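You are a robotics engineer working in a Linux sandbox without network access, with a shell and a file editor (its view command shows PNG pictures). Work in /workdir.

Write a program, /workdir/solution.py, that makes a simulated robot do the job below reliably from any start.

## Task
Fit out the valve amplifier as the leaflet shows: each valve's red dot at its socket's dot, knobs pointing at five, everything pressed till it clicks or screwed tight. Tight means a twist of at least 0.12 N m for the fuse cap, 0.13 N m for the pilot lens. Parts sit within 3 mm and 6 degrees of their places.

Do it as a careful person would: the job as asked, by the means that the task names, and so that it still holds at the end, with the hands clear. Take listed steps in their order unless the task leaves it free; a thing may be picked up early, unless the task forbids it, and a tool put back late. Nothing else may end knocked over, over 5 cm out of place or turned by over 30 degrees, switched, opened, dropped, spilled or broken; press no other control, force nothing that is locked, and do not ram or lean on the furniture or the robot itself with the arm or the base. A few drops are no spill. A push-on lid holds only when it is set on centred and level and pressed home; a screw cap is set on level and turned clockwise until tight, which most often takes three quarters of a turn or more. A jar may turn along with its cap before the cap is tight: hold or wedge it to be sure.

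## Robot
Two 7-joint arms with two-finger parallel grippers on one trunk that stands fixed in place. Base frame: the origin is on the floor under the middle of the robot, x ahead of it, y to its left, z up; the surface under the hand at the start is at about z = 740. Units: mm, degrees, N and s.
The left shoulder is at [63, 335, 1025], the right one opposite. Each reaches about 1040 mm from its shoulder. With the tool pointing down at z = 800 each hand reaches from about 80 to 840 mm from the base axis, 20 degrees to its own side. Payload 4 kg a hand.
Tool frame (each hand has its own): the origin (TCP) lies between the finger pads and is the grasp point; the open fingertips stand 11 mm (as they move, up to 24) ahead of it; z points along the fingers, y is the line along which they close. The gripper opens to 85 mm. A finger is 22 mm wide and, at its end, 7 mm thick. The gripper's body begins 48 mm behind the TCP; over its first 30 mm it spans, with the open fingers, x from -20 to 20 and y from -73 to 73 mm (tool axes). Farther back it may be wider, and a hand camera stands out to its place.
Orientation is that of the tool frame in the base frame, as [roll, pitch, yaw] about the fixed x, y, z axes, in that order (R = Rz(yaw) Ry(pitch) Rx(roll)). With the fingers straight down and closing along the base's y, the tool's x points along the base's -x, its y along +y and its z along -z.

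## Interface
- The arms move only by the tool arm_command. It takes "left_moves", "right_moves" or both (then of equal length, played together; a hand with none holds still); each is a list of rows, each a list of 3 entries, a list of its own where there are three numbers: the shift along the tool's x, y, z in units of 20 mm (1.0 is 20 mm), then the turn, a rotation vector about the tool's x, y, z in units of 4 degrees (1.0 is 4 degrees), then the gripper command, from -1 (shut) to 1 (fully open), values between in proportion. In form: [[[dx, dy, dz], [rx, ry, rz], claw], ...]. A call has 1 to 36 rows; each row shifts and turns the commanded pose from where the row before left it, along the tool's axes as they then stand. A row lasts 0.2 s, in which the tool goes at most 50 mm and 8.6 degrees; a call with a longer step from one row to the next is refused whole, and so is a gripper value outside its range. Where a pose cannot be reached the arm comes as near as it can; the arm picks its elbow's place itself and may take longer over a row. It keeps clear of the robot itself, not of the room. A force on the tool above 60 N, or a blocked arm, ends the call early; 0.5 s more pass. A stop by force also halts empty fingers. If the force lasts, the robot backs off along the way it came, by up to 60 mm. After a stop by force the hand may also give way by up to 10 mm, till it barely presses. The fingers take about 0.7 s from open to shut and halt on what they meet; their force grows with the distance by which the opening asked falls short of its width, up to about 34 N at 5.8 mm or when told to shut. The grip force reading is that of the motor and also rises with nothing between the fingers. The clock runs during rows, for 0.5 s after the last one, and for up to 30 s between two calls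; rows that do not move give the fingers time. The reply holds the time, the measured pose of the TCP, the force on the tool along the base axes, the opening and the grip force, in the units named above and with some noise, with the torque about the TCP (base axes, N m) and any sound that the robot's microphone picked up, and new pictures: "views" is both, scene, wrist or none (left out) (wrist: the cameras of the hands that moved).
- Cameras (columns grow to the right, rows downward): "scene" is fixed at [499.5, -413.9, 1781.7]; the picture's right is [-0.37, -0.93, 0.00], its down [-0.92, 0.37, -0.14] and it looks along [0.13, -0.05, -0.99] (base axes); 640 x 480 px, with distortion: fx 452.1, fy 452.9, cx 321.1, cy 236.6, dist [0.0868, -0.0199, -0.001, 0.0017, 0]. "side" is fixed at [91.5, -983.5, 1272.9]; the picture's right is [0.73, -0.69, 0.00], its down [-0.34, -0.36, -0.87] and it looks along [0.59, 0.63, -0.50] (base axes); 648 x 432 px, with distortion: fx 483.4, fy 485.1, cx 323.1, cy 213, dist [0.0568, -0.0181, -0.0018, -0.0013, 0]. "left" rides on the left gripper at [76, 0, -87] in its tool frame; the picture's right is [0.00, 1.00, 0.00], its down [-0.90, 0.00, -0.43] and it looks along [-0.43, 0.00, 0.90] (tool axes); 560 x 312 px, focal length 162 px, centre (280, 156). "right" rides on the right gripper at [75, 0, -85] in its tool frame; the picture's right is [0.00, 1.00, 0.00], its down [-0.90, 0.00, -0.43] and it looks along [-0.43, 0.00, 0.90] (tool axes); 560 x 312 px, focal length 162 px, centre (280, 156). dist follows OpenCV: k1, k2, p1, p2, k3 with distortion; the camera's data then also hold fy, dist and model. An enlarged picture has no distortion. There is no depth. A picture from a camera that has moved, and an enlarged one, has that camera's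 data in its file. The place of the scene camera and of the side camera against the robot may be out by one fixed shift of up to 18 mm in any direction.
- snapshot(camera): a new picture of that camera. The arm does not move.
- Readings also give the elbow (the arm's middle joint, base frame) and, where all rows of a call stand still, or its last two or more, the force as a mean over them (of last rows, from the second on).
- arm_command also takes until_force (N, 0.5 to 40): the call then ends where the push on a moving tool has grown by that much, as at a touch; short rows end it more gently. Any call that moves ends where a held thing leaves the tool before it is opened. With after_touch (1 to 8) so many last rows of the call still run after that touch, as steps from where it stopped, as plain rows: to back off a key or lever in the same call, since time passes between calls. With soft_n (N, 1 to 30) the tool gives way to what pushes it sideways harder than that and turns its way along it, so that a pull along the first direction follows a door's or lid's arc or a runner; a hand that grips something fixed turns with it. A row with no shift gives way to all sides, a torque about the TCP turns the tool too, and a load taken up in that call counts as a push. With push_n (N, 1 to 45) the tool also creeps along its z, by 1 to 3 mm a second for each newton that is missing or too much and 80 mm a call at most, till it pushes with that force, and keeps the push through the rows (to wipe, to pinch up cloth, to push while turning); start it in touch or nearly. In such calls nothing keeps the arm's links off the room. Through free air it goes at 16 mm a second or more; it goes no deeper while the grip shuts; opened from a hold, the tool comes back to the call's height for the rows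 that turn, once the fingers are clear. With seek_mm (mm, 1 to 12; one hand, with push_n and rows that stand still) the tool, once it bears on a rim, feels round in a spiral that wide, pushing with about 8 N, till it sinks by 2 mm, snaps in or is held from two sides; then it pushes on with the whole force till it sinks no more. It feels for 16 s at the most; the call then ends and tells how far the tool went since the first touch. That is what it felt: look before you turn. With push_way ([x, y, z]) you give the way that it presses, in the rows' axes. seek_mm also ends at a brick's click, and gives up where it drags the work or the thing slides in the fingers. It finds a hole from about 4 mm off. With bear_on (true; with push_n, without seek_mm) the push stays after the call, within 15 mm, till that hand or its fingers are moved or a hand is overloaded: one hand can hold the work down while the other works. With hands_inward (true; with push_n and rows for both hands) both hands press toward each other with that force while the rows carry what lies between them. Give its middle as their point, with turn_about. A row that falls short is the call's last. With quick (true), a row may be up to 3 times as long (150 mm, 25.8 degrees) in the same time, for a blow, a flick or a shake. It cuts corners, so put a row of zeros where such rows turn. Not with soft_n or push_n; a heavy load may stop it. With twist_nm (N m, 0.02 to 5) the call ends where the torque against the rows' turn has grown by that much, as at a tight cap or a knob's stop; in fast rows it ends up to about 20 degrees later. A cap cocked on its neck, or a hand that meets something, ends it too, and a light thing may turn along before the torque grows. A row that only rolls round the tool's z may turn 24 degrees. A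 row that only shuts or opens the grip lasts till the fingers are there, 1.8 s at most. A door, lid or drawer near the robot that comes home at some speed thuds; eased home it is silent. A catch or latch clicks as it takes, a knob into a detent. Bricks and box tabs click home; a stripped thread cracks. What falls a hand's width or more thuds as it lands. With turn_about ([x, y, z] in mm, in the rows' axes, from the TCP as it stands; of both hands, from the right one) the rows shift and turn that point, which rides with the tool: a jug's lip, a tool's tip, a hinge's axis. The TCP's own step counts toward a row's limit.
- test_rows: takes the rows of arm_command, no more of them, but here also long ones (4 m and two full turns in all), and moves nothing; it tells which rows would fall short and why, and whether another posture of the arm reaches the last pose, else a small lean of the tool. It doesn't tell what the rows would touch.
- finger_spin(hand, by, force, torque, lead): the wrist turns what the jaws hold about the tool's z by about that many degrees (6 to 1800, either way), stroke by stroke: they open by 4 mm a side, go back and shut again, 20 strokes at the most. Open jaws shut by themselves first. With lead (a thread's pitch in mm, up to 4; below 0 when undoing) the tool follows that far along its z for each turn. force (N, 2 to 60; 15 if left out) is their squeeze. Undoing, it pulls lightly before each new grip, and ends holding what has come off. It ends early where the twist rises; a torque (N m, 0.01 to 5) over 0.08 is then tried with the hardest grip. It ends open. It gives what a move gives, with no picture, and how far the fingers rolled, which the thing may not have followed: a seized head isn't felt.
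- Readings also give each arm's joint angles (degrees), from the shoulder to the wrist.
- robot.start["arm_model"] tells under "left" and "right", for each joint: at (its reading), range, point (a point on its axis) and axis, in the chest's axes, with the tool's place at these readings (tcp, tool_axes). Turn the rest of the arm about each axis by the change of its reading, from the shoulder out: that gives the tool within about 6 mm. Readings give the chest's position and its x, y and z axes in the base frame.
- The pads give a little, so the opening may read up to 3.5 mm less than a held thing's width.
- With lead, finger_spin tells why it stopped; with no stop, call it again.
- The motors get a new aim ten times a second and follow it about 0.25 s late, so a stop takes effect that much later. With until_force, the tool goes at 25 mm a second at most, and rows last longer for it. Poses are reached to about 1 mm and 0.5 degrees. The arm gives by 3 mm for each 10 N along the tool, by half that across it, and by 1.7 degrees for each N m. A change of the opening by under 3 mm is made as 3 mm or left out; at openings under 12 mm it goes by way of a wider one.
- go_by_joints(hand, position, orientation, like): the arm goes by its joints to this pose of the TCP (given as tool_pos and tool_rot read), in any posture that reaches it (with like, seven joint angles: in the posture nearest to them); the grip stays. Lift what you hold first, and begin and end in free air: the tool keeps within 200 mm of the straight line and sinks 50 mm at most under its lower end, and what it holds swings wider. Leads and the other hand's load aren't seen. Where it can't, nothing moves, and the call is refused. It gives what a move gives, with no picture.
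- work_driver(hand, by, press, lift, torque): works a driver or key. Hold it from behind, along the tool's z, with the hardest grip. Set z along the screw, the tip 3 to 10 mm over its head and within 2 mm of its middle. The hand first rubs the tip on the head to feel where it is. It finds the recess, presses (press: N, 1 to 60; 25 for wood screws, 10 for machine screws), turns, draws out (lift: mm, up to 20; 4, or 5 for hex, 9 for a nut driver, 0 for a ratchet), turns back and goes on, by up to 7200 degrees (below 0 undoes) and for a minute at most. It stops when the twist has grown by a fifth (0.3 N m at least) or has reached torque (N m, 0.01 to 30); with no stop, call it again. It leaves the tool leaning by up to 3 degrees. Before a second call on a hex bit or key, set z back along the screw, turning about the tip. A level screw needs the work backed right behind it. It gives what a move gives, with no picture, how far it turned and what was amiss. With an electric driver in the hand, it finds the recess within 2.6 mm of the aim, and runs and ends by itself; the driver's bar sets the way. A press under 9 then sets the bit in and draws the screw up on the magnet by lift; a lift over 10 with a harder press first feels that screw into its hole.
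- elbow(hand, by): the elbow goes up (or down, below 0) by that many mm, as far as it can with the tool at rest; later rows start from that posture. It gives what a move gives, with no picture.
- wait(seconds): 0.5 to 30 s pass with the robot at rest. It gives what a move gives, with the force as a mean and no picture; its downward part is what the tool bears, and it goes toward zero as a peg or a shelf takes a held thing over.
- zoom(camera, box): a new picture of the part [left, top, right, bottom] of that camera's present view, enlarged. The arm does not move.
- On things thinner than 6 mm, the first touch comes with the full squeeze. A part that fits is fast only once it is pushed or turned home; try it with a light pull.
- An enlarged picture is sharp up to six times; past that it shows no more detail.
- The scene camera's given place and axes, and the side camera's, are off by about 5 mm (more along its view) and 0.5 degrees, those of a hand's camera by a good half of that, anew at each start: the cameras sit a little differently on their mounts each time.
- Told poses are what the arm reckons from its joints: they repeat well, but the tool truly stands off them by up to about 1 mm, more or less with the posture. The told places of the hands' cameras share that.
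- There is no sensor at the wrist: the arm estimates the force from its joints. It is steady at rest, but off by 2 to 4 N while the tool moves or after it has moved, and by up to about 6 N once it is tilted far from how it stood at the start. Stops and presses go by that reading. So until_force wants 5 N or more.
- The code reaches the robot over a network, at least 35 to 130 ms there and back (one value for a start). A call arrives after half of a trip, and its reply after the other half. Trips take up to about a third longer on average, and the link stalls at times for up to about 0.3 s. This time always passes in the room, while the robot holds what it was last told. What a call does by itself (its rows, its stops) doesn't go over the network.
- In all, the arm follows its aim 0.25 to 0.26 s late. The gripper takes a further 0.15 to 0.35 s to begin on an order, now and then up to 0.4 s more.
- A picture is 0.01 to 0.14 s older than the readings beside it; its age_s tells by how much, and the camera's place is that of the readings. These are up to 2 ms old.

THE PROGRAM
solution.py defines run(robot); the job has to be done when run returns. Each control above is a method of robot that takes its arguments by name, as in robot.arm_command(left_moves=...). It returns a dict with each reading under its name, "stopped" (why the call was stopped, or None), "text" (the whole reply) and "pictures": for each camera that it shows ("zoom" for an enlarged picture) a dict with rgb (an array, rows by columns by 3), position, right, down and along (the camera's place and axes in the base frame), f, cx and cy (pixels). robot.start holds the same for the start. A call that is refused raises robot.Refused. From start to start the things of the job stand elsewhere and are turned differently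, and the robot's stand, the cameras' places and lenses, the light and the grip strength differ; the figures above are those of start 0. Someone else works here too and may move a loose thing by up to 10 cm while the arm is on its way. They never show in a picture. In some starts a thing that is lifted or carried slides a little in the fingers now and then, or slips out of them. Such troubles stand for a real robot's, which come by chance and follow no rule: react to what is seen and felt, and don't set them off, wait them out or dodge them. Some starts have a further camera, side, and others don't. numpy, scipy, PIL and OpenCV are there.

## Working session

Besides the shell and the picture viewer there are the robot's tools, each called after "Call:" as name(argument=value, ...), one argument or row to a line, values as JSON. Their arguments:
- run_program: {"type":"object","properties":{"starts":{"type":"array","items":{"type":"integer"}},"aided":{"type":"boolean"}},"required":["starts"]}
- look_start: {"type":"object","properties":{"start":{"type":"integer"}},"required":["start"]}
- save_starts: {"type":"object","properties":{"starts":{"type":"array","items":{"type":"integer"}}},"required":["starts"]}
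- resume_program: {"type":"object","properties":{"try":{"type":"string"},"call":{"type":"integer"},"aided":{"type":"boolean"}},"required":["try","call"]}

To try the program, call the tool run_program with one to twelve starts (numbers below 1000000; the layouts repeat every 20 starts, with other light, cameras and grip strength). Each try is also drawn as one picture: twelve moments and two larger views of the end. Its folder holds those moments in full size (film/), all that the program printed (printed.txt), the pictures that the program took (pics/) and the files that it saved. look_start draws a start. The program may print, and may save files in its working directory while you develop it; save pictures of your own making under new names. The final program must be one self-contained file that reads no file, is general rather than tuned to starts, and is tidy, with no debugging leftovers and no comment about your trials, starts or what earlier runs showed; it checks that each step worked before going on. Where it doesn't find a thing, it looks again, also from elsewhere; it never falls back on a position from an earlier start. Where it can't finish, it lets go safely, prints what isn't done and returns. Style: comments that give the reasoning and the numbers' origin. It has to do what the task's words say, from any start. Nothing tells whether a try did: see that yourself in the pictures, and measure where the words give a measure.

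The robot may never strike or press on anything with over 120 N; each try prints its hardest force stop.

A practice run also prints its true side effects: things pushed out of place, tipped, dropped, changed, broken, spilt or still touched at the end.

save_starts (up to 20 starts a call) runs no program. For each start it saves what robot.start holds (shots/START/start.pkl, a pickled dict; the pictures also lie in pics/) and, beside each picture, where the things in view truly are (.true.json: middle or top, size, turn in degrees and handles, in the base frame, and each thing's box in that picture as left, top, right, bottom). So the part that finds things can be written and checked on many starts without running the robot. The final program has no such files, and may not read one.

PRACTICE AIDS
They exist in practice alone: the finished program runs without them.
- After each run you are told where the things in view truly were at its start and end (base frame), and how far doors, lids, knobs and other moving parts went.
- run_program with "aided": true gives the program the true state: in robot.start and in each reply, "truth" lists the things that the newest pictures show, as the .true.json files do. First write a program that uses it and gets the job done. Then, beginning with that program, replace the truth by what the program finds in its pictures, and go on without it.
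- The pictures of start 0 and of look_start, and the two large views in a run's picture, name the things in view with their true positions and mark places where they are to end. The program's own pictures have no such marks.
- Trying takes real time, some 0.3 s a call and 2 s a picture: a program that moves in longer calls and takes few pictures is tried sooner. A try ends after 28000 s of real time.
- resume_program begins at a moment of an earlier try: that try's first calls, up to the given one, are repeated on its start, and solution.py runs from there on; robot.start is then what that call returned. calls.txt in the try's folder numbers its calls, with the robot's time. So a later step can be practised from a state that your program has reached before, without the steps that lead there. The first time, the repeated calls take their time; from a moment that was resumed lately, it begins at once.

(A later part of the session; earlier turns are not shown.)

```bash
cd /workdir && cat src/55_holds.py src/70_moving.py
```

```text
# ---------------------------------------------------------------- ways to hold a part

# width: between the pads. depths: of the fingertips below the top, the best first. home: the
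# foot's height over the plate when fitted. entry: how much higher it may first touch something.
# loose: how much higher it may rest when it is in its hole. push: the force that takes it
# home. ending: how one knows that it is there.
Handling = collections.namedtuple("Handling", "width depths home entry loose push ending")
HANDLING = {
    RECTIFIER: Handling(29, (34, 28, 22), 1.8, 12, 9, 30, "click"),
    POWER: Handling(31, (34, 28, 22), 1.8, 12, 9, 30, "click"),
    PREAMP: Handling(21, (28, 22, 17), 1.5, 14, 6, 22, "click"),
    CAN: Handling(29, (26, 20), 4.5, 54, 1.5, 22, "click"),
    KNOB: Handling(12, (9, 7), 4, 12, 2, 18, "click"),
    BULB: Handling(10.5, (11, 9), 0, 10, 1, 10, "depth"),
    FUSE: Handling(6.3, (8, 6), -11.5, 21, 11, 8, "depth"),
    CAP: Handling(19.5, (11,), 3.2, 19, 4, 6, "tight"),
    LENS: Handling(19, (18, 15), 3, 23, 6, 6, "tight"),
    RAIL: Handling(8, (14,), -19.5, 21, 19, 20, "depth"),
}
GAPS = (3.5, 6, 10)  # between each open finger and the part

# The tool's pose in the part's frame, the width between the pads, and the opening on the way there.
Hold = collections.namedtuple("Hold", "position axes width opening")


def way_in(axes):
    """The steepest direction, upward, that leaves the part midway between the fingers."""
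    return unit(UP - axes[..., 1] * axes[..., 2:, 1])


def rate_poses(positions, axes, width, arm, relief):
    """For each tool pose: what it costs to grip or let go there (infinite where the hand can't be),
    and the best opening."""
    costs, openings = np.full(positions.shape[:-1], np.inf), np.zeros(positions.shape[:-1])
    trial = arm.reaches(positions, axes) & arm.reaches(positions + 60 * UP, axes, 0.5) & (axes[..., 2, 2] < 0)
    trial[trial] = relief.room(hand_points(width), positions[trial], axes[trial]) > 0
    rise = 30 - relief.gaps(hand_points(width + 20), positions[trial], axes[trial], 10)  # on the way there
    trial[trial] = arm.reaches(positions[trial] + np.outer(rise, UP), axes[trial], 0)
    for gap in GAPS:
        points, room = hand_points(width, width + 2 * gap), np.zeros(trial.shape)
        room[trial] = relief.room(points, positions[trial], axes[trial])
        tilted = (room > 0) & (np.abs(axes[..., 2, 1]) > 0.1)
        room[tilted] = np.minimum(room[tilted], relief.room(points, positions[tilted] + 25 * way_in(axes[tilted]), axes[tilted]))
        # Things are placed to about a millimetre, so the first few millimetres of room count most.
        cost = 10 / np.maximum(room, 1e-9) + 8 / gap
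        better = (room > 0) & (cost < costs)
        costs[better], openings[better] = cost[better], width + 2 * gap
        trial &= room > 0
    for position, shunned_axes in arm.shunned:
        costs += 6 * (np.linalg.norm(positions - position, axis=-1) < 8) * (np.sum(axes * shunned_axes, (-2, -1)) > 2.9)
    return costs + np.abs(arm.wrist_joints(positions, axes)[3]) / 150, openings


class Holds:
    """A table of holds. The fingers' middle line runs through `points`, and the tips reach `past` them."""

    def __init__(self, width, axes, points, past, costs):
        self.width, self.axes, self.costs = width, axes, costs
        self.positions = points - axes[..., 2] * (fingertip(width) - past)[..., None]

    def rate(self, part, arm, relief):
        return rate_poses(part.at(self.positions), part.axes @ self.axes, self.width, arm, relief)

    def best(self, costs, openings):
        """The least cost, with the holds' own added, and its hold."""
        costs = costs + self.costs
        i = np.unravel_index(costs.argmin(), costs.shape)
        return costs[i], Hold(self.positions[i], self.axes[i], self.width, openings[i])


@functools.lru_cache(None)
def top_holds(shape):
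    """Holds of a standing part, a row for each heading. The closing line stays level, or the pads
    would tilt the part. A valve feels eight-sided, with a corner at its dot, and turns in the
    fingers unless it is held by two flats. A part that is screwed has to be on the tool's axis."""
    if shape is RAIL:
        return rail_holds()
    how = HANDLING[shape]
    headings = np.arange(22.5, 360, 45) if shape.dot else np.arange(0, 360, 15) if shape.turned else vec(0, 180)
    pitch, depth = grid((0, 8, -8, 12, -12, 16, -16, 20, -20, 26, -26, 34, -34, 44, -44), how.depths).T
    past = np.minimum(10, 0.4 * depth)
    return Holds(how.width, attitude(headings[:, None], pitch), np.outer(shape.length - depth + past, UP), past, np.abs(pitch) / 12 + (max(how.depths) - depth) / 10)


def sets_down(shape, hold, down):
    """Whether the hand, in this hold, stays above the bench when the part's direction `down` points down."""
    under = 0 if down[2] < -0.7 else shape.length if down[2] > 0.7 else shape.hull[:, 1].max()
    points = hand_points(hold.width, hold.width + 20)
    lowest = hold.position @ down + (points @ (hold.axes.T @ down) - 0.06 * np.minimum(points[:, 2], 0)).max()  # it may be 3 degrees off
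    return lowest < under - 1.5 and abs(hold.axes[:, 1] @ down) < 0.1


def underside(hold):
    """The direction across the part that points down when it is laid down from this hold."""
    return level(azimuth_of(hold.axes[:, 2]))


@functools.lru_cache(None)
def side_holds(shape, down):
    """Holds across a part that lies with its azimuth `down` toward the bench, or stands on its head
    (None). Pitch counts from its top. Those that let it be stood up at once cost least, then those
    that let it be laid down. A knob may be caught by its skirt or by its pointer."""
    width, length = 31 if shape is KNOB else round(2 * shape.radius, 1), shape.length
    spins, pitches = (range(0, 360, 20), (126, 135, 145, 160, 180)) if down is None else (down + vec(0, 15, -15, 30, -30), (45, 54, 62, 70, 80, 90, 105, 120, 135))
    spin, flip, pitch, share, past = grid(spins, (0, 180), pitches, (0.3, 0.42, 0.55, 0.68, 0.8), (8, 5, 2.5, 0.5, -2, -4.5, -7, -9.5)[:8 if length < 35 else 4]).T
    axes = attitude(spin + flip, np.where(flip, -pitch, pitch))
    # Only a corner of the pads, 22 mm wide, reaches round a thin part. They cover its axis between these two marks.
    sine, cosine, lean = np.sin(np.radians(pitch)) + 1e-9, np.abs(np.cos(np.radians(pitch))) + 1e-9, np.where(pitch < 90, 1, -1)
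    near, far, deep = np.maximum(-past / cosine, -11 / sine), np.minimum(11 / sine, 16), past * sine + 11 * cosine
    heights = share * length - lean * (near + far) / 2
    beyond = np.where(pitch < 90, length - heights, heights) * cosine + shape.radius * sine + past - fingertip(width)  # toward the palm
    on_skirt = share * length - (far - near) / 2 < (9 if shape is KNOB else length)
    fits = (deep > 0.4) & (beyond < 44) & on_skirt
    costs = np.abs(pitch - 65) / 20 + 6 * np.abs(share - 0.55) + np.minimum(np.exp(1 - past / 2.5), 2.5) + 1 / np.maximum(deep, 0.4)
    costs += 0 if down is None else np.abs(spin - down) / 15
    holds = Holds(width, axes[fits], np.outer(heights[fits], UP), past[fits], costs[fits])
    for i, hold in enumerate(Hold(*pose, width, 0) for pose in zip(holds.positions, holds.axes)):
        holds.costs[i] += 0 if sets_down(shape, hold, -UP) else 6 if sets_down(shape, hold, underside(hold)) else 12
    return holds


@functools.lru_cache(None)
def end_holds(shape, down):
    """Holds of a lying part by its two ends, for one that has no room beside it. The pads, 22 mm
    wide, may be off its middle."""
    flip, lean, off, past = grid((1, -1), (0, 10, -10, 20, -20, 32, -32, 45, -45), (0, 3, -3, 6, -6), (6, 3, 0.8)).T
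    closing, way = np.outer(flip, UP), level(down + lean)
    points = level(down + lean + 90) * off[:, None] + UP * shape.length / 2
    return Holds(shape.length, np.stack([np.cross(closing, way), closing, way], -1), points, past, 7 + np.abs(lean) / 20 + np.abs(off) / 3 + 3 / past)


@functools.lru_cache(None)
def rail_holds():
    """Holds of a rail by the middle of its bar, a row for each lean along it. The stand is so far off
    that the hand may have to lean across the bar as well; the first column doesn't."""
    flip, pitch = grid((0, 180), (10, 18, 26, 34)).T
    roll = np.array(sorted(range(-30, 31, 2), key=abs))
    axes = attitude(flip[:, None], pitch[:, None], roll)
    return Holds(8, axes, UP * 136 + 0 * axes[..., 2], np.full(axes.shape[:2], 15.0), pitch[:, None] / 20 + np.abs(roll) / 4)


def holds_for(part):
    if part.standing:
        return [top_holds(part.shape)]
    if part.inverted:
        return [side_holds(part.shape, None)]
    down = round(azimuth_of(-part.axes[2]))
    return [side_holds(part.shape, down)] + ([end_holds(part.shape, down)] if part.shape.length < 65 else [])
# ---------------------------------------------------------------- moving parts about


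SLIDE = 28  # a carried part may slide down between the pads by about this much before it is lost

# A move of the shut fingertips that shifts a part, and the part as it should then lie.
Stroke = collections.namedtuple("Stroke", "cost after start axes travel rolled")


def in_hand(shape, hold):
    """The part in the tool's frame."""
    return Thing(shape, -hold.position @ hold.axes, hold.axes.T)


def distance(one, other):
    """How far two readings of a part are apart at its ends, or at a knob's pointer."""
    ends = np.array([[0, 0, 0], UP * one.shape.length, [one.shape.radius * (not one.shape.turned), 0, 0]])
    return np.linalg.norm(one.at(ends) - other.at(ends), axis=1).max()


def upset(part):
    part.upset = True
    return part


def grips(width, hold):
    """Whether the opening is that of the hold. The pads give, and a part is not as thick everywhere."""
    return 0.7 * hold.width - 1.5 < width < hold.width + 2.5


def tool_for(held, feet, axes):
    """The tool poses that bring the held part to these feet and axes."""
    tool_axes = axes @ held.axes.T
    return feet - tool_axes @ held.foot, tool_axes


class Mover(Scout):
    def approach(self, part, position, axes, opening):
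        """Brings the hand to just above the part. Someone may have moved the part meanwhile, so it
        is looked for from there; that view is a poor one, so a doubt is settled from farther up."""
        checked = part not in self.bench.loose
        while True:
            self.rise()
            self.arm.grip(opening)
            self.travel(position, axes)
            if checked:
                return
            view = self.arm.picture(part.middle, 3 * part.shape.size + 30)
            now = fit(part, [view], self.bench.things(part, self.bench.ledge), step=1, finest=0.5)
            if now.score > LEAST_SCORE and distance(now, part) < 3:
                return
            now, checked = self.examine(part), True
            if not now or distance(now, part) > 2:
                raise Trouble(f"the {part.shape.name} is no longer where it was", part)

    def grasp(self, part, hold):
        arm, axes = self.arm, part.axes @ hold.axes
        position, way = part.at(hold.position), way_in(axes)
        tips = position[2] + (fingers(round(hold.opening)).hull @ axes[2]).min()
        above = way * (part.at(part.shape.hull)[:, 2].max() + 8 - tips) / way[2]
        arm.shunned.append((position, axes))  # till it has worked
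        self.approach(part, position + above, axes, hold.opening)
        if not arm.follow([(position, axes)], 5, until_force=8):
            arm.go(position + above, axes)
            raise Trouble(f"the fingers met something on their way to the {part.shape.name}", upset(part))
        if part.shape.radius < 6 and not part.standing:
            # There is no height to spare beside so thin a part: the fingers shut just clear of the bench.
            arm.feel(position - 5 * UP, 5)
            arm.go(arm.position + UP * (0.6 + 0.3 * max(arm.force[2], 0)), axes, 3)
        # The pads will centre the part along the closing line; across it, the hand's own error stays.
        held = in_hand(part.shape, hold).moved((position - arm.position) @ axes * [1, 0, 1])
        arm.grip(0)
        if not grips(arm.width, hold):
            arm.grip(hold.opening)
            raise Trouble(f"the fingers did not shut to the width of the {part.shape.name}", upset(part))
        arm.shunned.pop()
        self.held, self.hold, self.taken = held, hold, part
        self.bench.replace(part)

    def carried(self):
        """The held part in the base frame."""
        return Thing(self.held.shape, self.arm.position + self.arm.axes @ self.held.foot, self.arm.axes @ self.held.axes)

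    def let_go(self, opening):
        self.arm.grip(opening)
        self.arm.aim, self.held = (self.arm.position, self.arm.axes), None
        self.rise()

    def ways_down(self):
        """The attitudes in which the held part can be put down, and their costs. Best is stood up and
        facing as it has to in the end, then lying across the arm's line, then as it was taken."""
        shape, hold, taken, yaws = self.held.shape, self.hold, self.taken, np.arange(0, 360, 15.0)
        ways = [(taken.axes, 8)] if not taken.standing else []
        if taken.standing or sets_down(shape, hold, -UP):
            ways.append((np.eye(3), np.abs(wrap(yaws - 180 * bool(shape.dot))) / 40 * bool(taken.standing and (shape.dot or not shape.turned))))
        if not taken.standing and sets_down(shape, hold, underside(hold)):
            ways.append((turn([0, 1, 0], 90 + shape.droop) @ turn(UP, -azimuth_of(underside(hold))), 4))
        attitudes = np.array([turn(UP, yaw) @ axes for axes, _ in ways for yaw in yaws])
        across = np.abs(np.abs(wrap(azimuth_of(attitudes[:, :, 2].T) + 30)) - 105) / 30 * (np.abs(attitudes[:, 2, 2]) < 0.7)
        return attitudes, np.concatenate([cost + 0 * yaws for _, cost in ways]) + across

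    def put_down(self):
        """Sets the held part down on a free spot near the robot."""
        arm, bench, shape, relief = self.arm, self.bench, self.held.shape, self.relief()
        attitudes, costs = self.ways_down()
        spots = bench.chassis.at(np.insert(grid(np.arange(-420, -110, 25), np.arange(-480, 230, 25)), 2, -PLATE, 1))
        reach = shape.radius + 28 if attitudes[costs.argmin(), 2, 2] > 0.7 else shape.size + 25
        disc = np.concatenate([level(np.arange(0, 360, 15)) * r for r in np.arange(0, reach, 10)])
        spots = spots[relief.under(spots[:, None] + disc, 10).max(1) < bench.level + 1]
        # The arm is at its most nimble about 450 mm from the shoulder.
        spots = spots[np.argsort(np.linalg.norm(spots[:, :2] - arm.shoulder[:2] - (390, -230), axis=1))]
        feet = np.array([resting(shape, 0 * UP, axes).foot for axes in attitudes])
        best = np.inf, None, None
        for spot in spots[::3][:25]:
            positions, axes = tool_for(self.held, spot + feet, attitudes)
            # The bench itself is found by touch, so 2 mm of its margin are waived.
            found, openings = rate_poses(positions + 2 * UP, axes, self.hold.width, arm, relief)
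            found[~arm.reaches(positions + 150 * UP, axes, 0.5)] = np.inf  # the way there leads over the other parts
            i = np.argmin(found + costs)
            best = min(best, (found[i] + costs[i], Thing(shape, spot + feet[i], attitudes[i]), openings[i]), key=lambda b: b[0])
            if best[0] < costs.min() + 4.5:
                break
        cost, part, opening = best
        if not np.isfinite(cost):
            raise Trouble(f"there is no room to put the {shape.name} down")
        position, axes = tool_for(self.held, part.foot, part.axes)
        self.travel(position + SLIDE * UP, axes)
        if not arm.feel(position - SLIDE * UP, 5) or not grips(arm.width, self.hold):
            raise Trouble(f"the {shape.name} did not come down on the bench")
        part.upset = self.taken.upset
        bench.loose.append(part)
        self.let_go(opening)
        if not self.verify(part):
            raise Trouble(f"the {shape.name} did not stay where it was put", upset(part))

    def restage(self, part, hold):
        """Moves a part to where it is easier to take."""
        self.grasp(part, hold)
        self.put_down()

    def easiest_hold(self, part, relief):
        return min((holds.best(*holds.rate(part, self.arm, relief)) for holds in holds_for(part)), key=lambda b: b[0])

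    def strokes(self, part):
        """Ways to shift a part with the shut fingertips. A lying part is pushed by an end, along itself
        or along a wall that it will line up with, or is rolled under them, by half of their travel."""
        bench, along = self.bench, azimuth_of(part.axes[:, 2])
        if part.standing:
            moves = [(way, length, False) for way in range(0, 360, 45) for length in (20, 40)]
        else:
            ways = [along, along + 180] + [wall.yaw + a for wall in [bench.chassis, *bench.parts(*HOLDERS)] for a in range(0, 360, 90)
                                           if covers(wall, part.middle[None], 40)[0] and 3 < abs(wrap(2 * (wall.yaw + a - along))) / 2 < 30]
            moves = [(along + side, 16, True) for side in (90, -90)] + list(itertools.product(ways, (30, 55, 85, 120), [False]))
        whole, without = self.relief(), self.relief(part)
        firm = self.relief(*[t for t in bench.parts(*KIT) if t is part or not t.standing])
        for way, length, rolled in moves:
            skew = 0 if rolled or part.standing else wrap(2 * (way - along)) / 2
            lined_up = part.moved(0, turn(UP, skew))
            core = lined_up.at(part.shape.hull[::5] * [0.5, 0.5, 0.9] + [0, 0, 0.05 * part.shape.length])
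            path = core + level(way) * np.arange(10, length + 5, 5)[:, None, None]
            if not (firm.under(path, 1) > path[..., 2] + 1).any():
                crowded = (without.under(path, 1) > path[..., 2] + 1).any()
                if crowded and level(way) @ bench.chassis.axes[:, 0] > -0.5:
                    continue  # other parts may only be pushed along toward the open front of the bench
                cost, start, axes, travel = self.best_stroke(part, way, length, rolled, without if rolled else whole, firm)
                if np.isfinite(cost):
                    after = lined_up.moved(travel / 2 if rolled else level(way) * length)
                    yield Stroke(cost + length / 60 + 4 * crowded, after, start, axes, travel, rolled)

    def best_stroke(self, part, way, length, rolled, first, later):
        """The cost, start, axes and travel of the hand, between the reliefs at the start and later on."""
        skews, asides = ([0], [0]) if rolled or part.standing else ((0, 25, -25), (0, 4, -4, 8, -8))
        heading, skew, pitch, roll, aside = grid(range(0, 360, 90), skews, (0, 12, -12, 24, -24), (0, 12, -12, 24, -24), asides).T
        axes, hull, forward = attitude(way + heading + skew, pitch, roll), part.at(part.shape.hull), level(way)
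        corners = np.concatenate([finger.corners for finger in fingers(0).solids[::6]]) @ axes.transpose(0, 2, 1)
        costs = (np.abs(pitch) + np.abs(roll) + np.abs(skew)) / 15 + np.abs(aside) / 4
        if rolled:
            costs[np.abs(axes[:, :, 2] @ forward) > 0.05] = np.inf  # their underside, or an edge of it, has to run level
            travel = 1.4 * np.abs(axes[:, :, :2].transpose(0, 2, 1) @ forward) @ [22, 15]
            starts = part.middle - axes[:, :, 2] * fingertip(0) - forward * travel[:, None] / 4
            starts[:, 2] = part.middle[2] + HANDLING[part.shape].width / 2 - corners[..., 2].min(1)
        else:
            travel = np.full(len(axes), length + 4.0)
            starts = min(part.foot, part.top, key=lambda end: end @ forward) - axes[:, :, 2] * fingertip(0) + np.outer(aside, level(way + 90))
            starts -= forward * (((corners + starts[:, None]) @ forward).max(1) - (hull @ forward).min() + 4)[:, None]
            starts[:, 2] = hull[:, 2].min() + 4 - corners[..., 2].min(1)
        shares = np.linspace(0, 1, length // 15 + 3)
        for share in shares:
            left = np.flatnonzero(np.isfinite(costs))
            positions = starts[left] + forward * share * travel[left, None]
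            room = (later if share else first).room(hand_points(0), positions, axes[left])
            room *= self.arm.reaches(positions, axes[left]) & self.arm.reaches(positions + 50 * UP, axes[left], 0.5)
            costs[left] += np.where(room > 0, 4 / np.maximum(room, 1) / len(shares), np.inf)
        i = costs.argmin()
        return costs[i], starts[i], axes[i], forward * travel[i]

    def nudge(self, part, stroke):
        arm, (_, after, start, axes, travel, rolled) = self.arm, stroke
        self.approach(part, start + UP * (10 + 2 * part.shape.radius * (not rolled)), axes, 0)
        touched = arm.feel(start - 5 * UP * rolled)
        if touched and rolled:
            arm.follow([(arm.position + travel, axes)], 4, push_n=5, push_way=(axes.T @ -UP).tolist())
        elif not touched and not rolled:
            arm.follow([(start + travel, axes)], 5, until_force=12)
            arm.go(arm.position - 3 * unit(travel))
        arm.go(arm.position + 30 * UP)
        self.bench.replace(part, after)
        self.rise()
        after.upset = part.upset
        self.look_again([after])
```

```bash
cd /workdir && cat src/60_looking.py
```

```text
# ---------------------------------------------------------------- getting about and looking


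def red_dots(picture):
    """The middles of the small round red patches, in pixels."""
    r, g = np.float32(picture.rgb.transpose(2, 0, 1)[:2])
    count, labels, boxes, _ = cv2.connectedComponentsWithStats(np.uint8((r - g > 0.3 * (r + g + 10)) & (r > 90)))
    found = []
    for i in range(1, count):
        x, y, w, h, area = boxes[i]
        if area >= max(12, 0.6 * w * h) and min(x, y) > 3 and x + w < r.shape[1] - 3 and y + h < r.shape[0] - 3:
            near = np.s_[y - 3:y + h + 3, x - 3:x + w + 3]
            redness, inside = (r - g)[near], labels[near] == i
            weight = ramp(redness, np.median(redness[~inside]), np.percentile(redness[inside], 70))
            found.append(vec(*ndimage.center_of_mass(weight * ndimage.binary_dilation(inside, iterations=2))[::-1]) + (x - 3, y - 3))
    return np.array(found).reshape(-1, 2)


def seated(home, socket_dot, picture):
    """The fitted valve as a picture from the front shows it, or None. The socket holds its foot, so
    its two dots, measured against the socket's, give its turn and its lean to within a degree."""
    shape, pixels = home.shape, red_dots(picture)
    glass = np.linalg.norm(shape.solids[-1].corners[0, :2])
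    dots = np.array([(shape.dot[0] + 1, 0, shape.dot[1]), (0.8 * glass, 0, shape.length - 0.13 * glass)])
    offs = np.array([min(picture.on_level(pixels, point[2]) - point, key=np.linalg.norm, default=99 * UP)
                     for point in (socket_dot, *home.at(dots))])
    if np.linalg.norm(offs, axis=1).max() > 9:
        return None

    def posed(turning):
        return Thing(shape, home.foot, Rotation.from_rotvec(turning).as_matrix() @ home.axes)

    rays = unit(home.at(dots) + offs[1:] - offs[0] - picture.eye)
    return posed(least_squares(lambda x: np.cross(posed(x).at(dots) - picture.eye, rays).ravel(), np.zeros(3)).x)


def chassis_in(pictures, level_z):
    """The chassis, from the pattern of the six red dots at its sockets; None if no picture has it."""
    best, least = None, 6 * 4.0
    for picture in pictures:
        dots = picture.on_level(red_dots(picture), level_z + PLATE)
        for first, third in itertools.permutations(dots, 2):
            guess = upright(CHASSIS, 0 * UP, azimuth_of(first - third) - 90)
            guess.foot = (first + third) / 2 - guess.at(SOCKET_DOTS[1])
            misfit = np.linalg.norm(guess.at(SOCKET_DOTS)[:, None] - dots, axis=-1).min(1).sum()
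            if misfit < least and abs(guess.yaw) < 90:  # the pattern is the same from behind
                best, least = guess, misfit
    return best


def calibrate(chassis, pictures, camera):
    """Finds the chassis' place and the camera's error together, from the dots seen from all round."""
    seen = []
    for picture in pictures:
        pixels = red_dots(picture)
        off = np.linalg.norm(picture.on_level(pixels, chassis.foot[2])[:, None] - chassis.at(SOCKET_DOTS), axis=-1)
        if (off.min(1) < 16).any():
            seen.append((picture, pixels[off.min(1) < 16], off.argmin(1)[off.min(1) < 16]))

    def misses(x):
        dots = upright(CHASSIS, x[6:9], x[9]).at(SOCKET_DOTS)
        for picture in pictures:
            picture.correct(x[:6])
        return np.concatenate([(p.on_level(pixels, x[8]) - dots[which])[:, :2].ravel() for p, pixels, which in seen])

    result = least_squares(misses, np.r_[camera.error, chassis.foot, chassis.yaw], loss="soft_l1", f_scale=0.3)
    if len(seen) < 4 or np.median(np.abs(misses(result.x))) > 1:
        raise Trouble("the sockets' dots don't agree between the pictures")
    camera.error, chassis = result.x[:6], upright(CHASSIS, result.x[6:9], result.x[9])
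    # The plate is the colour reference: a warm grey, with 5 % more red and 14 % less blue than green.
    plate = chassis.at(np.insert(grid(np.arange(-90, 20, 6), np.arange(-170, 170, 6)), 2, 0, 1))
    colours = [p.rgb[tuple(np.int32(p.pixels(plate[p.shows(plate)])).T[::-1])] for p, _, _ in seen]
    camera.neutral = (np.median(np.concatenate(colours), 0) + 3) * np.exp([-0.05, 0, 0.145])
    return chassis


class Scout:
    """Moves the hand about above the bench and keeps the knowledge of the bench up to date."""

    def __init__(self, robot):
        self.robot, self.arm = robot, Arm(robot)
        self.bench, self.reliefs = None, {}
        self.held = self.hold = self.taken = None  # the part in the tool's frame, the hold, the part as it was found

    def relief(self, *but):
        if not self.bench:
            return Relief(740)  # the level that the robot is told
        key = (*self.bench.things(*but), self.bench.clutter.tobytes())
        if key not in self.reliefs:
            self.reliefs = {**dict(list(self.reliefs.items())[-3:]), key: Relief(self.bench.level, key[:-1], self.bench.clutter)}
        return self.reliefs[key]

    def route(self, start, end, points, relief):
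        """Poses that lead from above one pose to above the other, 22 mm clear of everything. To keep
        within its joints the hand may turn either way round, tilt early or late, and draw in toward
        the robot at either end before it turns."""
        begin, finish = np.r_[start[0], angles_of(start[1])], np.r_[end[0], angles_of(end[1])]
        short = wrap(finish[3] - begin[3])
        pulls = sorted(grid((0, 120, 240), (0, 120, 240), (0, 35, -35)), key=lambda p: np.abs(p).sum())
        for (first, last, veer), swing, power in itertools.product(pulls, (short, short - np.sign(short) * 360), (1, 3, 1 / 3)):
            finish[3] = begin[3] + swing
            inner = [pose + np.r_[pull * level(azimuth_of(self.arm.shoulder - pose[:3]) + veer), 0, 0, 0] for pose, pull in ((begin, first), (finish, last))]
            stops, rows = [begin, *inner, finish], [begin]
            for a, b in zip(stops, stops[1:]):
                t = np.linspace(0, 1, int(np.ceil(max(np.linalg.norm((b - a)[:3]) / 30, np.abs(b - a)[3:].sum() / 7))) + 1)[1:, None]
                rows += list(a + (b - a) * t ** vec(1, 1, 1, 1, power, power))
            positions, axes = np.array(rows)[:, :3], attitude(*np.array(rows).T[3:])
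            low = positions[:, 2] + (points @ axes[:, 2].T).min(0) - relief.level - 25  # above a stray lying part
            z = positions[:, 2] + np.maximum(0, 22 - np.minimum(relief.gaps(points, positions, axes, 10), low))
            z = ndimage.maximum_filter1d(z, 3)
            positions[:, 2] = np.minimum(np.maximum.accumulate(z), np.maximum.accumulate(z[::-1])[::-1])
            last_joint = self.arm.wrist_joints(positions, axes)[3]
            if self.arm.reaches(positions, axes, 0)[1:].all() and (np.abs(np.diff(last_joint)) < 90).all():
                return list(zip(positions, axes))
        return None

    def outline(self):
        """Points on the hand and on what it holds, in the tool's frame."""
        if self.held:
            return np.r_[hand_points(self.arm.width), self.held.at(self.held.shape.hull[::3])]
        return hand_points(self.arm.width, self.arm.opening)

    def rise(self):
        """Lifts the hand till its load is clear, or till its empty fingers are free to open and shut."""
        (position, axes), points = self.arm.aim, self.outline() if self.held else hand_points(0, 28, 56, 85)
        gap = self.relief().gaps(points, position[None], axes[None], 3)[0]
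        if gap < 4:
            self.arm.go(position + UP * (6 - gap), step=20)

    def travel(self, position, axes):
        """Straight up, across, and straight down to the pose."""
        arm, relief, points = self.arm, self.relief(), self.outline()
        poses = self.route(arm.aim, (position, axes), points, relief)
        if not poses:
            middle = arm.nimble, attitude(-20, 10)
            legs = self.route(arm.aim, middle, points, relief), self.route(middle, (position, axes), points, relief)
            if not all(legs):
                raise Trouble("the arm has no way there")
            poses = legs[0] + legs[1]
        for way in (poses, poses[-1:]):
            if not arm.follow(way, 45):
                raise Trouble(arm.stopped)
            if np.linalg.norm(arm.position - poses[-1][0]) < 4 and Rotation.from_matrix(arm.axes @ axes.T).magnitude() < 0.04:
                break
        else:
            arm.by_joints(*poses[-1])
        if np.linalg.norm(arm.aim[0] - position) > 1:
            arm.go(position, axes, 25)

    def look(self, point, across, *offsets, heading=0, pitch=15):
        """A picture of the point, with the camera at about the first of these offsets from it that
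        can be had. Higher up, and nearer to the robot or farther from it, will do where the arm must."""
        arm = self.arm
        inward = -level(azimuth_of(point - arm.shoulder))
        choices = grid(range(len(offsets)), (1, 1.2, 1.5), (0, 40, -40, 90, -90, 160), range(-180, 180, 30), (-10, 5, 15, 25, 35, 45))
        eyes = point + np.array(offsets)[choices[:, 0].astype(int)] * choices[:, 1:2] + inward * choices[:, 2:3]
        known = {tuple(a): attitude(*a) for a in np.unique(choices[:, 3:], axis=0)}
        axes = np.array([known[tuple(a)] for a in choices[:, 3:]])
        positions = eyes - axes @ arm.eye
        seen = np.einsum("ni,nij->nj", unit(point - eyes), axes) @ arm.eye_axes
        # The fingers begin 12 degrees below the picture's middle.
        good = arm.reaches(positions, axes) & (seen[:, 1] < 0.03) & (seen[:, 2] > 0.85)
        cost = np.abs(choices[:, :3]) @ [1, 3, 0.03] + np.abs(wrap(choices[:, 3] - heading)) / (150 - 120 * bool(heading)) + np.abs(choices[:, 4] - pitch) / (40 - 30 * (pitch != 15))
        for i in sorted(np.flatnonzero(good), key=lambda i: cost[i]):
            if self.relief().gaps(self.outline(), positions[i:i + 1], axes[i:i + 1], 10)[0] > 22:
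                self.travel(positions[i], axes[i])
                return arm.picture(point, across)
        raise Trouble("the camera can't get there")

    def overviews(self, points):
        """Pictures of the bench from 360 mm above those of the points that the arm can get to."""
        self.arm.opening, pictures = 85, []
        for point in points:
            with contextlib.suppress(Trouble):
                pictures.append(self.look(point, 300, 360 * UP))
        return pictures

    def sweep(self, shift=0.0):
        """Twelve pictures that cover the right arm's part of the bench."""
        z = self.bench.level if self.bench else 740
        return self.overviews([vec(x + shift, y + shift, z) for x, ys in ((430, 1), (600, -1), (770, 1)) for y in (-830, -600, -370, -140)[::ys]])

    def find_chassis(self):
        for shift in (0, -50, 40):
            pictures = self.sweep(shift)
            chassis = chassis_in(pictures, 740)
            if chassis:
                break
        else:
            raise Trouble("the chassis is not to be seen")
        self.bench, middle = Bench(chassis), chassis.at(SOCKET_DOTS.mean(0))
        # Turning the hand shows the camera's sideways error, tilting it the error in depth.
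        close = [self.look(middle, 150, vec(*offset), heading=heading, pitch=pitch) for heading, pitch, offset in (
            (60, 15, (0, 20, 240)), (-90, 15, (0, -20, 240)), (0, 15, (0, 0, 175)), (0, 45, (-100, 0, 200)),
            (30, 45, (-80, -50, 200)), (0, -10, (55, 0, 200)), (180, 15, (-30, 0, 220)))]
        self.bench = Bench(calibrate(chassis, pictures + close, self.arm.camera))
        return pictures

    def close_look(self, thing, azimuths=(), border=0):
        """A close picture from straight above, or at a slant from the first azimuth with a clear view."""
        points = thing.at(UP * np.linspace(0.2, 1, 5)[:, None] * thing.shape.length)
        offsets = [level(a) * 140 + UP * (150 + thing.shape.length * thing.standing / 2) for a in azimuths]
        offsets.sort(key=lambda o: sum(t.hides(points, thing.middle + o).sum() for t in self.bench.things(thing)))
        above = UP * (190 + thing.shape.length * thing.standing / 2)
        return self.look(thing.middle, max(2.4 * thing.shape.size + border, 80), *offsets or [above])

    def examine(self, part):
        """What close pictures make of a part: None if it isn't there."""
        self.arm.opening = 85
        found = self.study(part) if part.upset else self.measure(part)
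        lies = found and abs(found.axes[2, 2]) < 0.5
        if found and (found.shape is CAN and lies or found.shape is CAP and (lies or part.upset)):
            ways = azimuth_of(found.axes[:, 2]) + vec(0, 180)[:, None] if lies else [vec(180, 120, -120, 60, -60)]
            if sum(top_likeness(found, self.close_look(found, way)) for way in ways) < 0:
                found.foot, found.axes = found.top, found.axes * [1, -1, -1]
        if found:
            found.checked, found.upset = True, part.upset and not found.standing
        return found

    def measure(self, part):
        """The place of a part that stands or lies about where it is thought to, and a standing valve's turn."""
        views, others, way = [self.close_look(part)], self.bench.things(part), azimuth_of(part.axes[:, 2])
        if part.shape.dot and part.standing:
            way = (with_dot(self.bench.recognise(part, views), views, others) or part).yaw
            views.append(self.close_look(part, way + vec(0, 20, -20, 180, 40, -40, 150, -150)))
        elif part.shape.dot:
            views.append(self.close_look(part, way + vec(90, -90, 45, -45, 135, -135)))
        found = self.bench.recognise(part, views)
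        score = found.score
        if score < LEAST_SCORE:
            return None
        if found.shape.dot and found.standing:
            rough, fine = with_dot(found, views, others), with_dot(centred(found, views[1]), views[1:], others)
            if not rough:
                return None
            head_on = fine and abs(unit((views[1].eye - found.middle)[:2]) @ rough.axes[:2, 0]) > 0.75
            found = upright(found.shape, found.foot, (fine if head_on else rough).yaw)
        found.score = score
        return found

    def study(self, part):
        """The pose of an upset part, from above and from three sides. Its score is its prominence."""
        bench = self.bench
        views = [self.close_look(part, ways, 60) for ways in [(), *(way + vec(0, 25, -25, 50, -50) for way in (180, 60, -60))]]
        found = bench.make_out(part, views)
        if found:
            found.score = prominence(found, views, bench.things(part, bench.ledge))
        return found if found and found.score > 0.25 else None

    def verify(self, part):
        """Lists what close pictures make of the part in its stead, and returns that."""
        found = self.examine(part)
        self.bench.replace(part, found)
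        return self.verify(found) if found and part.upset and found.shape.dot and found.standing else found

    def take_stock(self, pictures, widely=False, upset=False):
        """Finds what is missing in the pictures and checks each find from close by. A wrong find
        may have stood in the way of a right one, so the search is then made anew."""
        bench = self.bench
        for _ in range(8):
            bench.loose = [t for t in bench.loose if t.checked or t.shape not in KIT]
            bench.search(pictures, widely)
            for part in [t for t in bench.parts(*KIT) if not t.checked]:
                part.upset = upset
                found = self.verify(part)
                if not found:
                    bench.mistaken.append(part)
                elif found.shape is not part.shape:
                    rivals = [t for t in bench.parts(found.shape) if t.checked]
                    if len(rivals) + sum(t.shape is found.shape for t in bench.fitted) > KIT[found.shape]:
                        bench.mistaken.append(part)
                        bench.replace(min(rivals, key=lambda t: t.score))
                if not found or found.shape is not part.shape:
                    break
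            else:
                break
        bench.loose, bench.mistaken = [t for t in bench.loose if t.checked or t.shape not in KIT], []
        bench.map_clutter(pictures)

    def find_fallen(self, shape, pictures, near):
        """Looks for a missing part wherever something new has appeared, and lists the best match."""
        best = None
        for guess in self.bench.novelties(shape, pictures, near)[:4]:
            guess.upset = True
            found = self.examine(guess)
            if found and found.shape is shape and not any(overlap(found, t) for t in self.bench.parts(*KIT)):
                best = max(best or found, found, key=lambda t: t.score)
                if best.score > 0.6:
                    break
        if best:
            self.bench.loose.append(best)
            if shape.dot and best.standing:
                self.verify(best)
            self.bench.map_clutter(pictures)

    def look_again(self, lost, wanted=()):
        """Brings the knowledge of the bench up to date, till the lost things and all parts of the
        wanted shapes are found: first round the lost things, then everywhere, then from other places."""
        bench, upset = self.bench, any(thing.upset for thing in lost)
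        unknown = {shape: bench.missing(shape) - sum(t.shape is shape and t not in bench.loose for t in lost) for shape in KIT}
        unknown.update(dict.fromkeys(wanted, 0))
        for shift, widely in ((None, False), (0, False), (-60, True)):
            pictures = self.overviews([bench.ground(t.middle[None])[0] for t in lost]) + (self.sweep(shift) if shift is not None else [])
            for thing in [*lost, *bench.gone(pictures)]:
                bench.replace(thing)
            if pictures:
                self.take_stock(pictures, widely, upset or widely)
                for shape in KIT if upset or shift is not None else []:
                    for _ in range(bench.missing(shape) - unknown[shape]):
                        self.find_fallen(shape, pictures, lost[0].middle if lost else bench.chassis.foot)
                if all(bench.missing(shape) <= unknown[shape] for shape in KIT):
                    return
```

```bash
cd /workdir && cat src/80_fitting.py src/90_run.py
```

```text
# ---------------------------------------------------------------- the job

# The leaflet's steps 2 to 8. The middle valves come last: the fingers need least room there.
STEPS = [(RECTIFIER, OCTAL_SOCKETS[0]), (POWER, OCTAL_SOCKETS[2]), (POWER, OCTAL_SOCKETS[1]),
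         *[(PREAMP, p) for p in NOVAL_SOCKETS], *[(CAN, p) for p in NOVAL_SOCKETS],
         (BULB, PILOT_HOLDER), (FUSE, FUSE_HOLDER), (LENS, PILOT_HOLDER), (CAP, FUSE_HOLDER), *[(KNOB, p) for p in SHAFTS],
         *[(RAIL, p) for p in RAIL_PLACES]]


class Fitter(Mover):
    def home_of(self, shape, place):
        """The sockets' dots are toward the front; a knob's five is toward the rear."""
        chassis = self.bench.chassis
        return upright(shape, chassis.at(vec(*place, HANDLING[shape].home)), chassis.yaw + 180 * bool(shape.dot))

    def plan(self, home):
        """The next move toward fitting a part: a function and its arguments."""
        strays = [part for part in self.bench.parts(*KIT) if covers(self.bench.chassis, part.middle[None])[0]]
        if strays:
            cost, hold = self.easiest_hold(strays[0], self.relief(strays[0]))
            return self.make_room(strays[:1], (cost, self.restage, strays[0], hold))
        if home.shape is RAIL:
            return self.plan_rail(home)
        shape, holds, moves = home.shape, top_holds(home.shape), []
        seat_costs = holds.rate(home, self.arm, self.relief())[0]
        if HANDLING[shape].ending == "tight":
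            seat_costs[holds.axes[..., 2, 2] > -0.999] = np.inf
        if shape.turned and not shape.dot:
            seat_costs = seat_costs.min(0)
        for part in self.bench.parts(shape):
            if part.standing:
                costs, openings = holds.rate(part, self.arm, self.relief(part))
                cost, hold = holds.best(costs + seat_costs, openings)
                moves.append((cost, self.install, part, hold, home))
                cost, hold = holds.best(costs, openings)
            else:
                cost, hold = self.easiest_hold(part, self.relief(part))
            moves.append((cost + 12, self.restage, part, hold))
        cost, *move = min(moves, key=lambda m: m[0])
        return move if cost < 30 else self.make_room(self.bench.parts(shape), (cost - 12, *move))

    def plan_rail(self, home):
        """The stand slides a little when a rail is drawn, so the rails are looked at afresh."""
        holds, moves = rail_holds(), []
        seat_costs = np.minimum(*[holds.rate(home.moved(0, turn(UP, a)), self.arm, self.relief())[0][:, :1] for a in (0, 180)])
        for old in self.bench.parts(RAIL):
            rail = self.verify(old)
            if not rail:
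                raise Trouble("a guard rail is no longer where it was", old)
            costs, openings = holds.rate(rail, self.arm, self.relief(rail))
            moves.append((*holds.best(costs + seat_costs, openings), rail))
        cost, hold, rail = min(moves, key=lambda m: m[0], default=(np.inf, None, None))
        if not np.isfinite(cost):
            raise Trouble("the fingers can't get at a guard rail")
        return self.install, rail, hold, home

    def draw_rail(self):
        """Out of the stand's 16 mm holes, the bar settles between the pads: the legs swing in line
        with the fingers, but for the last 0.8 degrees."""
        self.arm.go(self.arm.aim[0] + 30 * UP, step=5)
        foot = self.carried().foot
        roll = angles_of(self.hold.axes)[2]
        swing = turn(self.hold.axes.T @ level(angles_of(self.hold.axes)[0]), roll - np.clip(roll, -0.8, 0.8))
        bar = self.held.at(UP * 136)
        self.held = Thing(RAIL, bar + swing @ (self.held.foot - bar), swing @ self.held.axes)
        self.arm.go(self.arm.aim[0] + 1.3 * (foot - self.carried().foot) * [1, 1, 0], step=10)  # away from the ledge behind

    def hemmed_in(self, part):
        """The share of the bench round the part that is taken up by holders and chassis, or by the rails' side."""
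        around = part.middle + np.insert(grid(*[np.arange(-60, 61, 10)] * 2), 2, 0, 1)
        taken = self.relief(*self.bench.parts(*KIT)).under(around, 1) > self.bench.level + 5
        return np.mean(taken | (self.bench.chassis.local(around)[:, 0] > 0))

    def make_room(self, parts, fallback):
        """Shifts one of the parts, if none has a good hold, or else takes a neighbour out of its way."""
        moves = [fallback]
        for part in parts if fallback[0] > 18 else []:
            for stroke in sorted(self.strokes(part), key=lambda s: s.cost):
                cost = stroke.cost + min(self.easiest_hold(stroke.after, self.relief(part))[0], 40 + 30 * self.hemmed_in(stroke.after))
                moves.append((cost, self.nudge, part, stroke))
                if cost < 16:
                    break
        if min(m[0] for m in moves) > 25:
            for part, other in itertools.product(parts, self.bench.parts(*KIT)):
                if other is not part and other.shape not in (RAIL, FUSE) and np.linalg.norm((other.middle - part.middle)[:2]) < 110:
                    cost, hold = self.easiest_hold(other, self.relief(other))
                    moves.append((cost + min(self.easiest_hold(part, self.relief(part, other))[0], 60), self.restage, other, hold))
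        cost, *move = min(moves, key=lambda m: m[0])
        if not np.isfinite(cost):
            raise Trouble(f"the fingers can't get at the {parts[0].shape.name}")
        return move

    def install(self, part, hold, home):
        arm, how = self.arm, HANDLING[part.shape]
        self.grasp(part, hold)
        if part.shape is RAIL:
            self.draw_rail()
        same_every = 180 if part.shape is RAIL else 15 if part.shape.turned and not part.shape.dot else 360
        attitudes = np.array([turn(UP, a) @ home.axes for a in range(0, 360, same_every)])
        positions, axes = tool_for(self.held, home.foot, attitudes)
        costs, openings = rate_poses(positions, axes, hold.width, arm, self.relief())
        i = costs.argmin()
        self.travel(positions[i] + UP * (how.entry + SLIDE), axes[i])
        self.insert(positions[i], axes[i], how)
        self.bench.fitted.append(home)
        self.let_go(openings[i] or hold.opening)
        self.set_right(home)
        return True

    def insert(self, position, axes, how):
        """Takes the held part from above its place to its home. The holes leave about 0.6 mm of play,
        so a part often lands on the rim. It feels for its hole lightly: a firm push there would tilt it."""
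        arm, name = self.arm, self.held.shape.name
        arm.clicked = False
        if arm.follow([(position + UP * (how.entry + 4), axes)], 5, until_force=8):
            arm.feel(position - 3 * UP)
        elif self.held.shape not in (RAIL, FUSE):  # those two would not stand on the bench to be taken afresh
            raise Trouble(f"the {name} touches too early, so it has slid in the fingers")
        if how.ending == "tight":
            return self.screw()
        if self.held.shape is RAIL:
            self.probe(position, axes)
        for reach in (2, 4):
            if arm.position[2] > position[2] + how.loose + 2 and not arm.clicked:
                arm.press(8, seek_mm=reach)
                self.ease_off(position, axes)
        if arm.position[2] > position[2] + how.loose + 5.5:
            raise Trouble(f"the {name} does not find its hole")
        for options in ({"soft_n": 2}, {"seek_mm": 2}, {}):
            if not arm.clicked:
                arm.press(how.push, **options)
                self.ease_off(position, axes)
            if arm.clicked or how.ending == "depth":
                return
        raise Trouble(f"the {name} does not click home")

    def probe(self, position, axes):
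        """Finds a rail's holes. Dragged, its long legs would stick and swing, so it is lifted and set
        down again and again, each time at the likeliest spot not yet tried. One degree of swing
        about the bar is 2.4 mm at the tips, so the doubt is mostly across the rail."""
        arm, rim = self.arm, self.arm.position[2]
        spots = np.insert(grid(np.arange(-5, 5.1, 0.4), np.arange(-10, 10.1, 0.4)), 2, 0, 1)
        chance = (1 + np.sum((spots / [1, 2, 1]) ** 2, 1)) ** -1.5
        spots = position + spots @ self.bench.chassis.axes.T
        for _ in range(90):
            if arm.position[2] < max(rim - 5, position[2] + 15):  # on the plate it is 19.5 mm short of home
                return arm.feel(position - 3 * UP)
            chance *= 1 - 0.9 * np.exp(-np.sum((spots - arm.position)[:, :2] ** 2, 1) ** 2)
            spot = vec(*spots[chance.argmax(), :2], rim)
            arm.follow([(vec(*arm.position[:2], rim + 4), axes), (spot + 4 * UP, axes)], 5)
            arm.feel(spot - 8 * UP)
        raise Trouble("the guard rail does not find its holes")

    def ease_off(self, position, axes):
        """Takes the push off (the arm gives 3 mm for 10 N), and the sideways drift that came with it."""
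        arm = self.arm
        arm.go(vec(*position[:2], arm.position[2] + 0.3 * max(arm.force[2] - 4, 0)), axes, 3)

    def screw(self):
        arm = self.arm
        for _ in range(4):
            arm.read(self.robot.finger_spin(hand="right", by=720, force=15, torque=0.2, lead=1))
            arm.aim = arm.position, arm.axes
            if "rose to the torque" in arm.stopped:
                return
        raise Trouble("the thread did not come tight")

    def inspect(self, home):
        """The fitted part as a close picture shows it, or None. Its foot can only be in its place, so a
        shift of its top is a lean."""
        self.arm.opening = 85
        shape, chassis = home.shape, self.bench.chassis
        if shape.dot:
            socket_dot = min(chassis.at(SOCKET_DOTS), key=lambda dot: np.linalg.norm(dot - home.at(vec(25, 0, 0))))
            found = seated(home, socket_dot, self.close_look(home, home.yaw + vec(0, 15, -15)))
            if found:
                return found
        views, others = [self.close_look(home)], [chassis] + [t for t in self.bench.fitted if not covers(home, t.foot[None])[0]]
        found = fit(home, views, others)
        if found.score < LEAST_SCORE - 0.15 or np.linalg.norm(found.foot - home.foot) > 8:
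            return None
        if shape.dot:
            return with_dot(found, views, others)
        lean = (found.foot - home.foot) / shape.length * (shape.length > 50)
        return Thing(shape, found.foot - lean * shape.length, Rotation.from_rotvec(np.cross(UP, lean)).as_matrix() @ found.axes)

    def set_right(self, home):
        """Turns and straightens a fitted part till it is within two thirds of what the task allows."""
        for _ in range(4):
            found = self.inspect(home)
            if not found:
                self.bench.fitted.remove(home)
                raise Trouble(f"the {home.shape.name} is not in its place", upset(home.moved(0)))
            turned = np.degrees(Rotation.from_matrix(found.axes @ home.axes.T).magnitude())
            if home.shape.length < 35 and home.shape is not KNOB or turned < 4 and np.linalg.norm(found.middle - home.middle) < 2:
                return
            holds = top_holds(home.shape)
            costs, openings = holds.rate(found, self.arm, self.relief(home))
            cost, hold = holds.best(costs + holds.rate(home, self.arm, self.relief(home))[0], openings)
            if not np.isfinite(cost):
                return
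            self.grasp(found, hold)
            self.arm.go(*tool_for(self.held, home.foot, home.axes), 1)
            self.let_go(hold.opening)

    def fit_part(self, home):
        """Makes move after move till the part is home. A hitch is put right before the next move; two
        whole searches that find no such part end the attempt."""
        trouble, searches = None, 0
        for _ in range(16):
            try:
                if trouble:
                    self.recover(trouble)
                trouble = None
                while not self.bench.parts(home.shape) and searches < 2:
                    searches += 1
                    self.look_again([], [home.shape])
                if not self.bench.parts(home.shape):
                    break
                move, *arguments = self.plan(home)
                if move(*arguments):
                    return
            except Trouble as new_trouble:
                trouble = new_trouble
        raise trouble or Trouble(f"no {home.shape.name} could be {'fitted' if self.bench.parts(home.shape) else 'found'}")

    def recover(self, trouble):
        """Puts down what is still held; if that doesn't settle where everything is, looks again."""
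        arm, lost = self.arm, list(trouble.lost)
        try:
            if self.held and grips(arm.width, self.hold):
                return self.put_down()
        except Trouble as next_trouble:
            lost += next_trouble.lost
        if self.held:
            lost.append(upset(self.carried()))
            self.let_go(arm.width + 7)
        self.rise()
        # With nothing lost, the plan has failed for what is known of the parts in the way: it is measured anew.
        self.look_again(lost or [t for t in self.bench.parts(*KIT) if t.upset])

    def retire(self):
        """Puts down what is still held and lifts the hand clear."""
        try:
            if self.held:
                self.recover(Trouble("a part is still in the hand"))
            self.travel(self.arm.nimble + 50 * UP, attitude(-20, 10))
        except Trouble as trouble:
            print(f"The hand stays where it is: {trouble}.")
def park_left_arm(robot):
    """The left hand starts over the bench; it goes up and out to its own side."""
    start = robot.start
    axes = Rotation.from_euler("xyz", start["left_tool_rot"], degrees=True).as_matrix()
    step = axes.T @ (vec(380, 480, 1080) - start["left_tool_pos"]) / 16
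    robot.arm_command(left_moves=[[(step / 20).tolist(), [0, 0, 0], 1]] * 16, views="none")


def run(robot):
    fitter, left = Fitter(robot), list(STEPS)
    try:
        park_left_arm(robot)
        fitter.take_stock(fitter.find_chassis())
        while left:
            fitter.fit_part(fitter.home_of(*left[0]))
            left.pop(0)
    except (Trouble, robot.Refused) as trouble:
        print(f"Stopped: {trouble}. Not fitted: {', '.join(shape.name for shape, _ in left)}.")
    fitter.retire()
```

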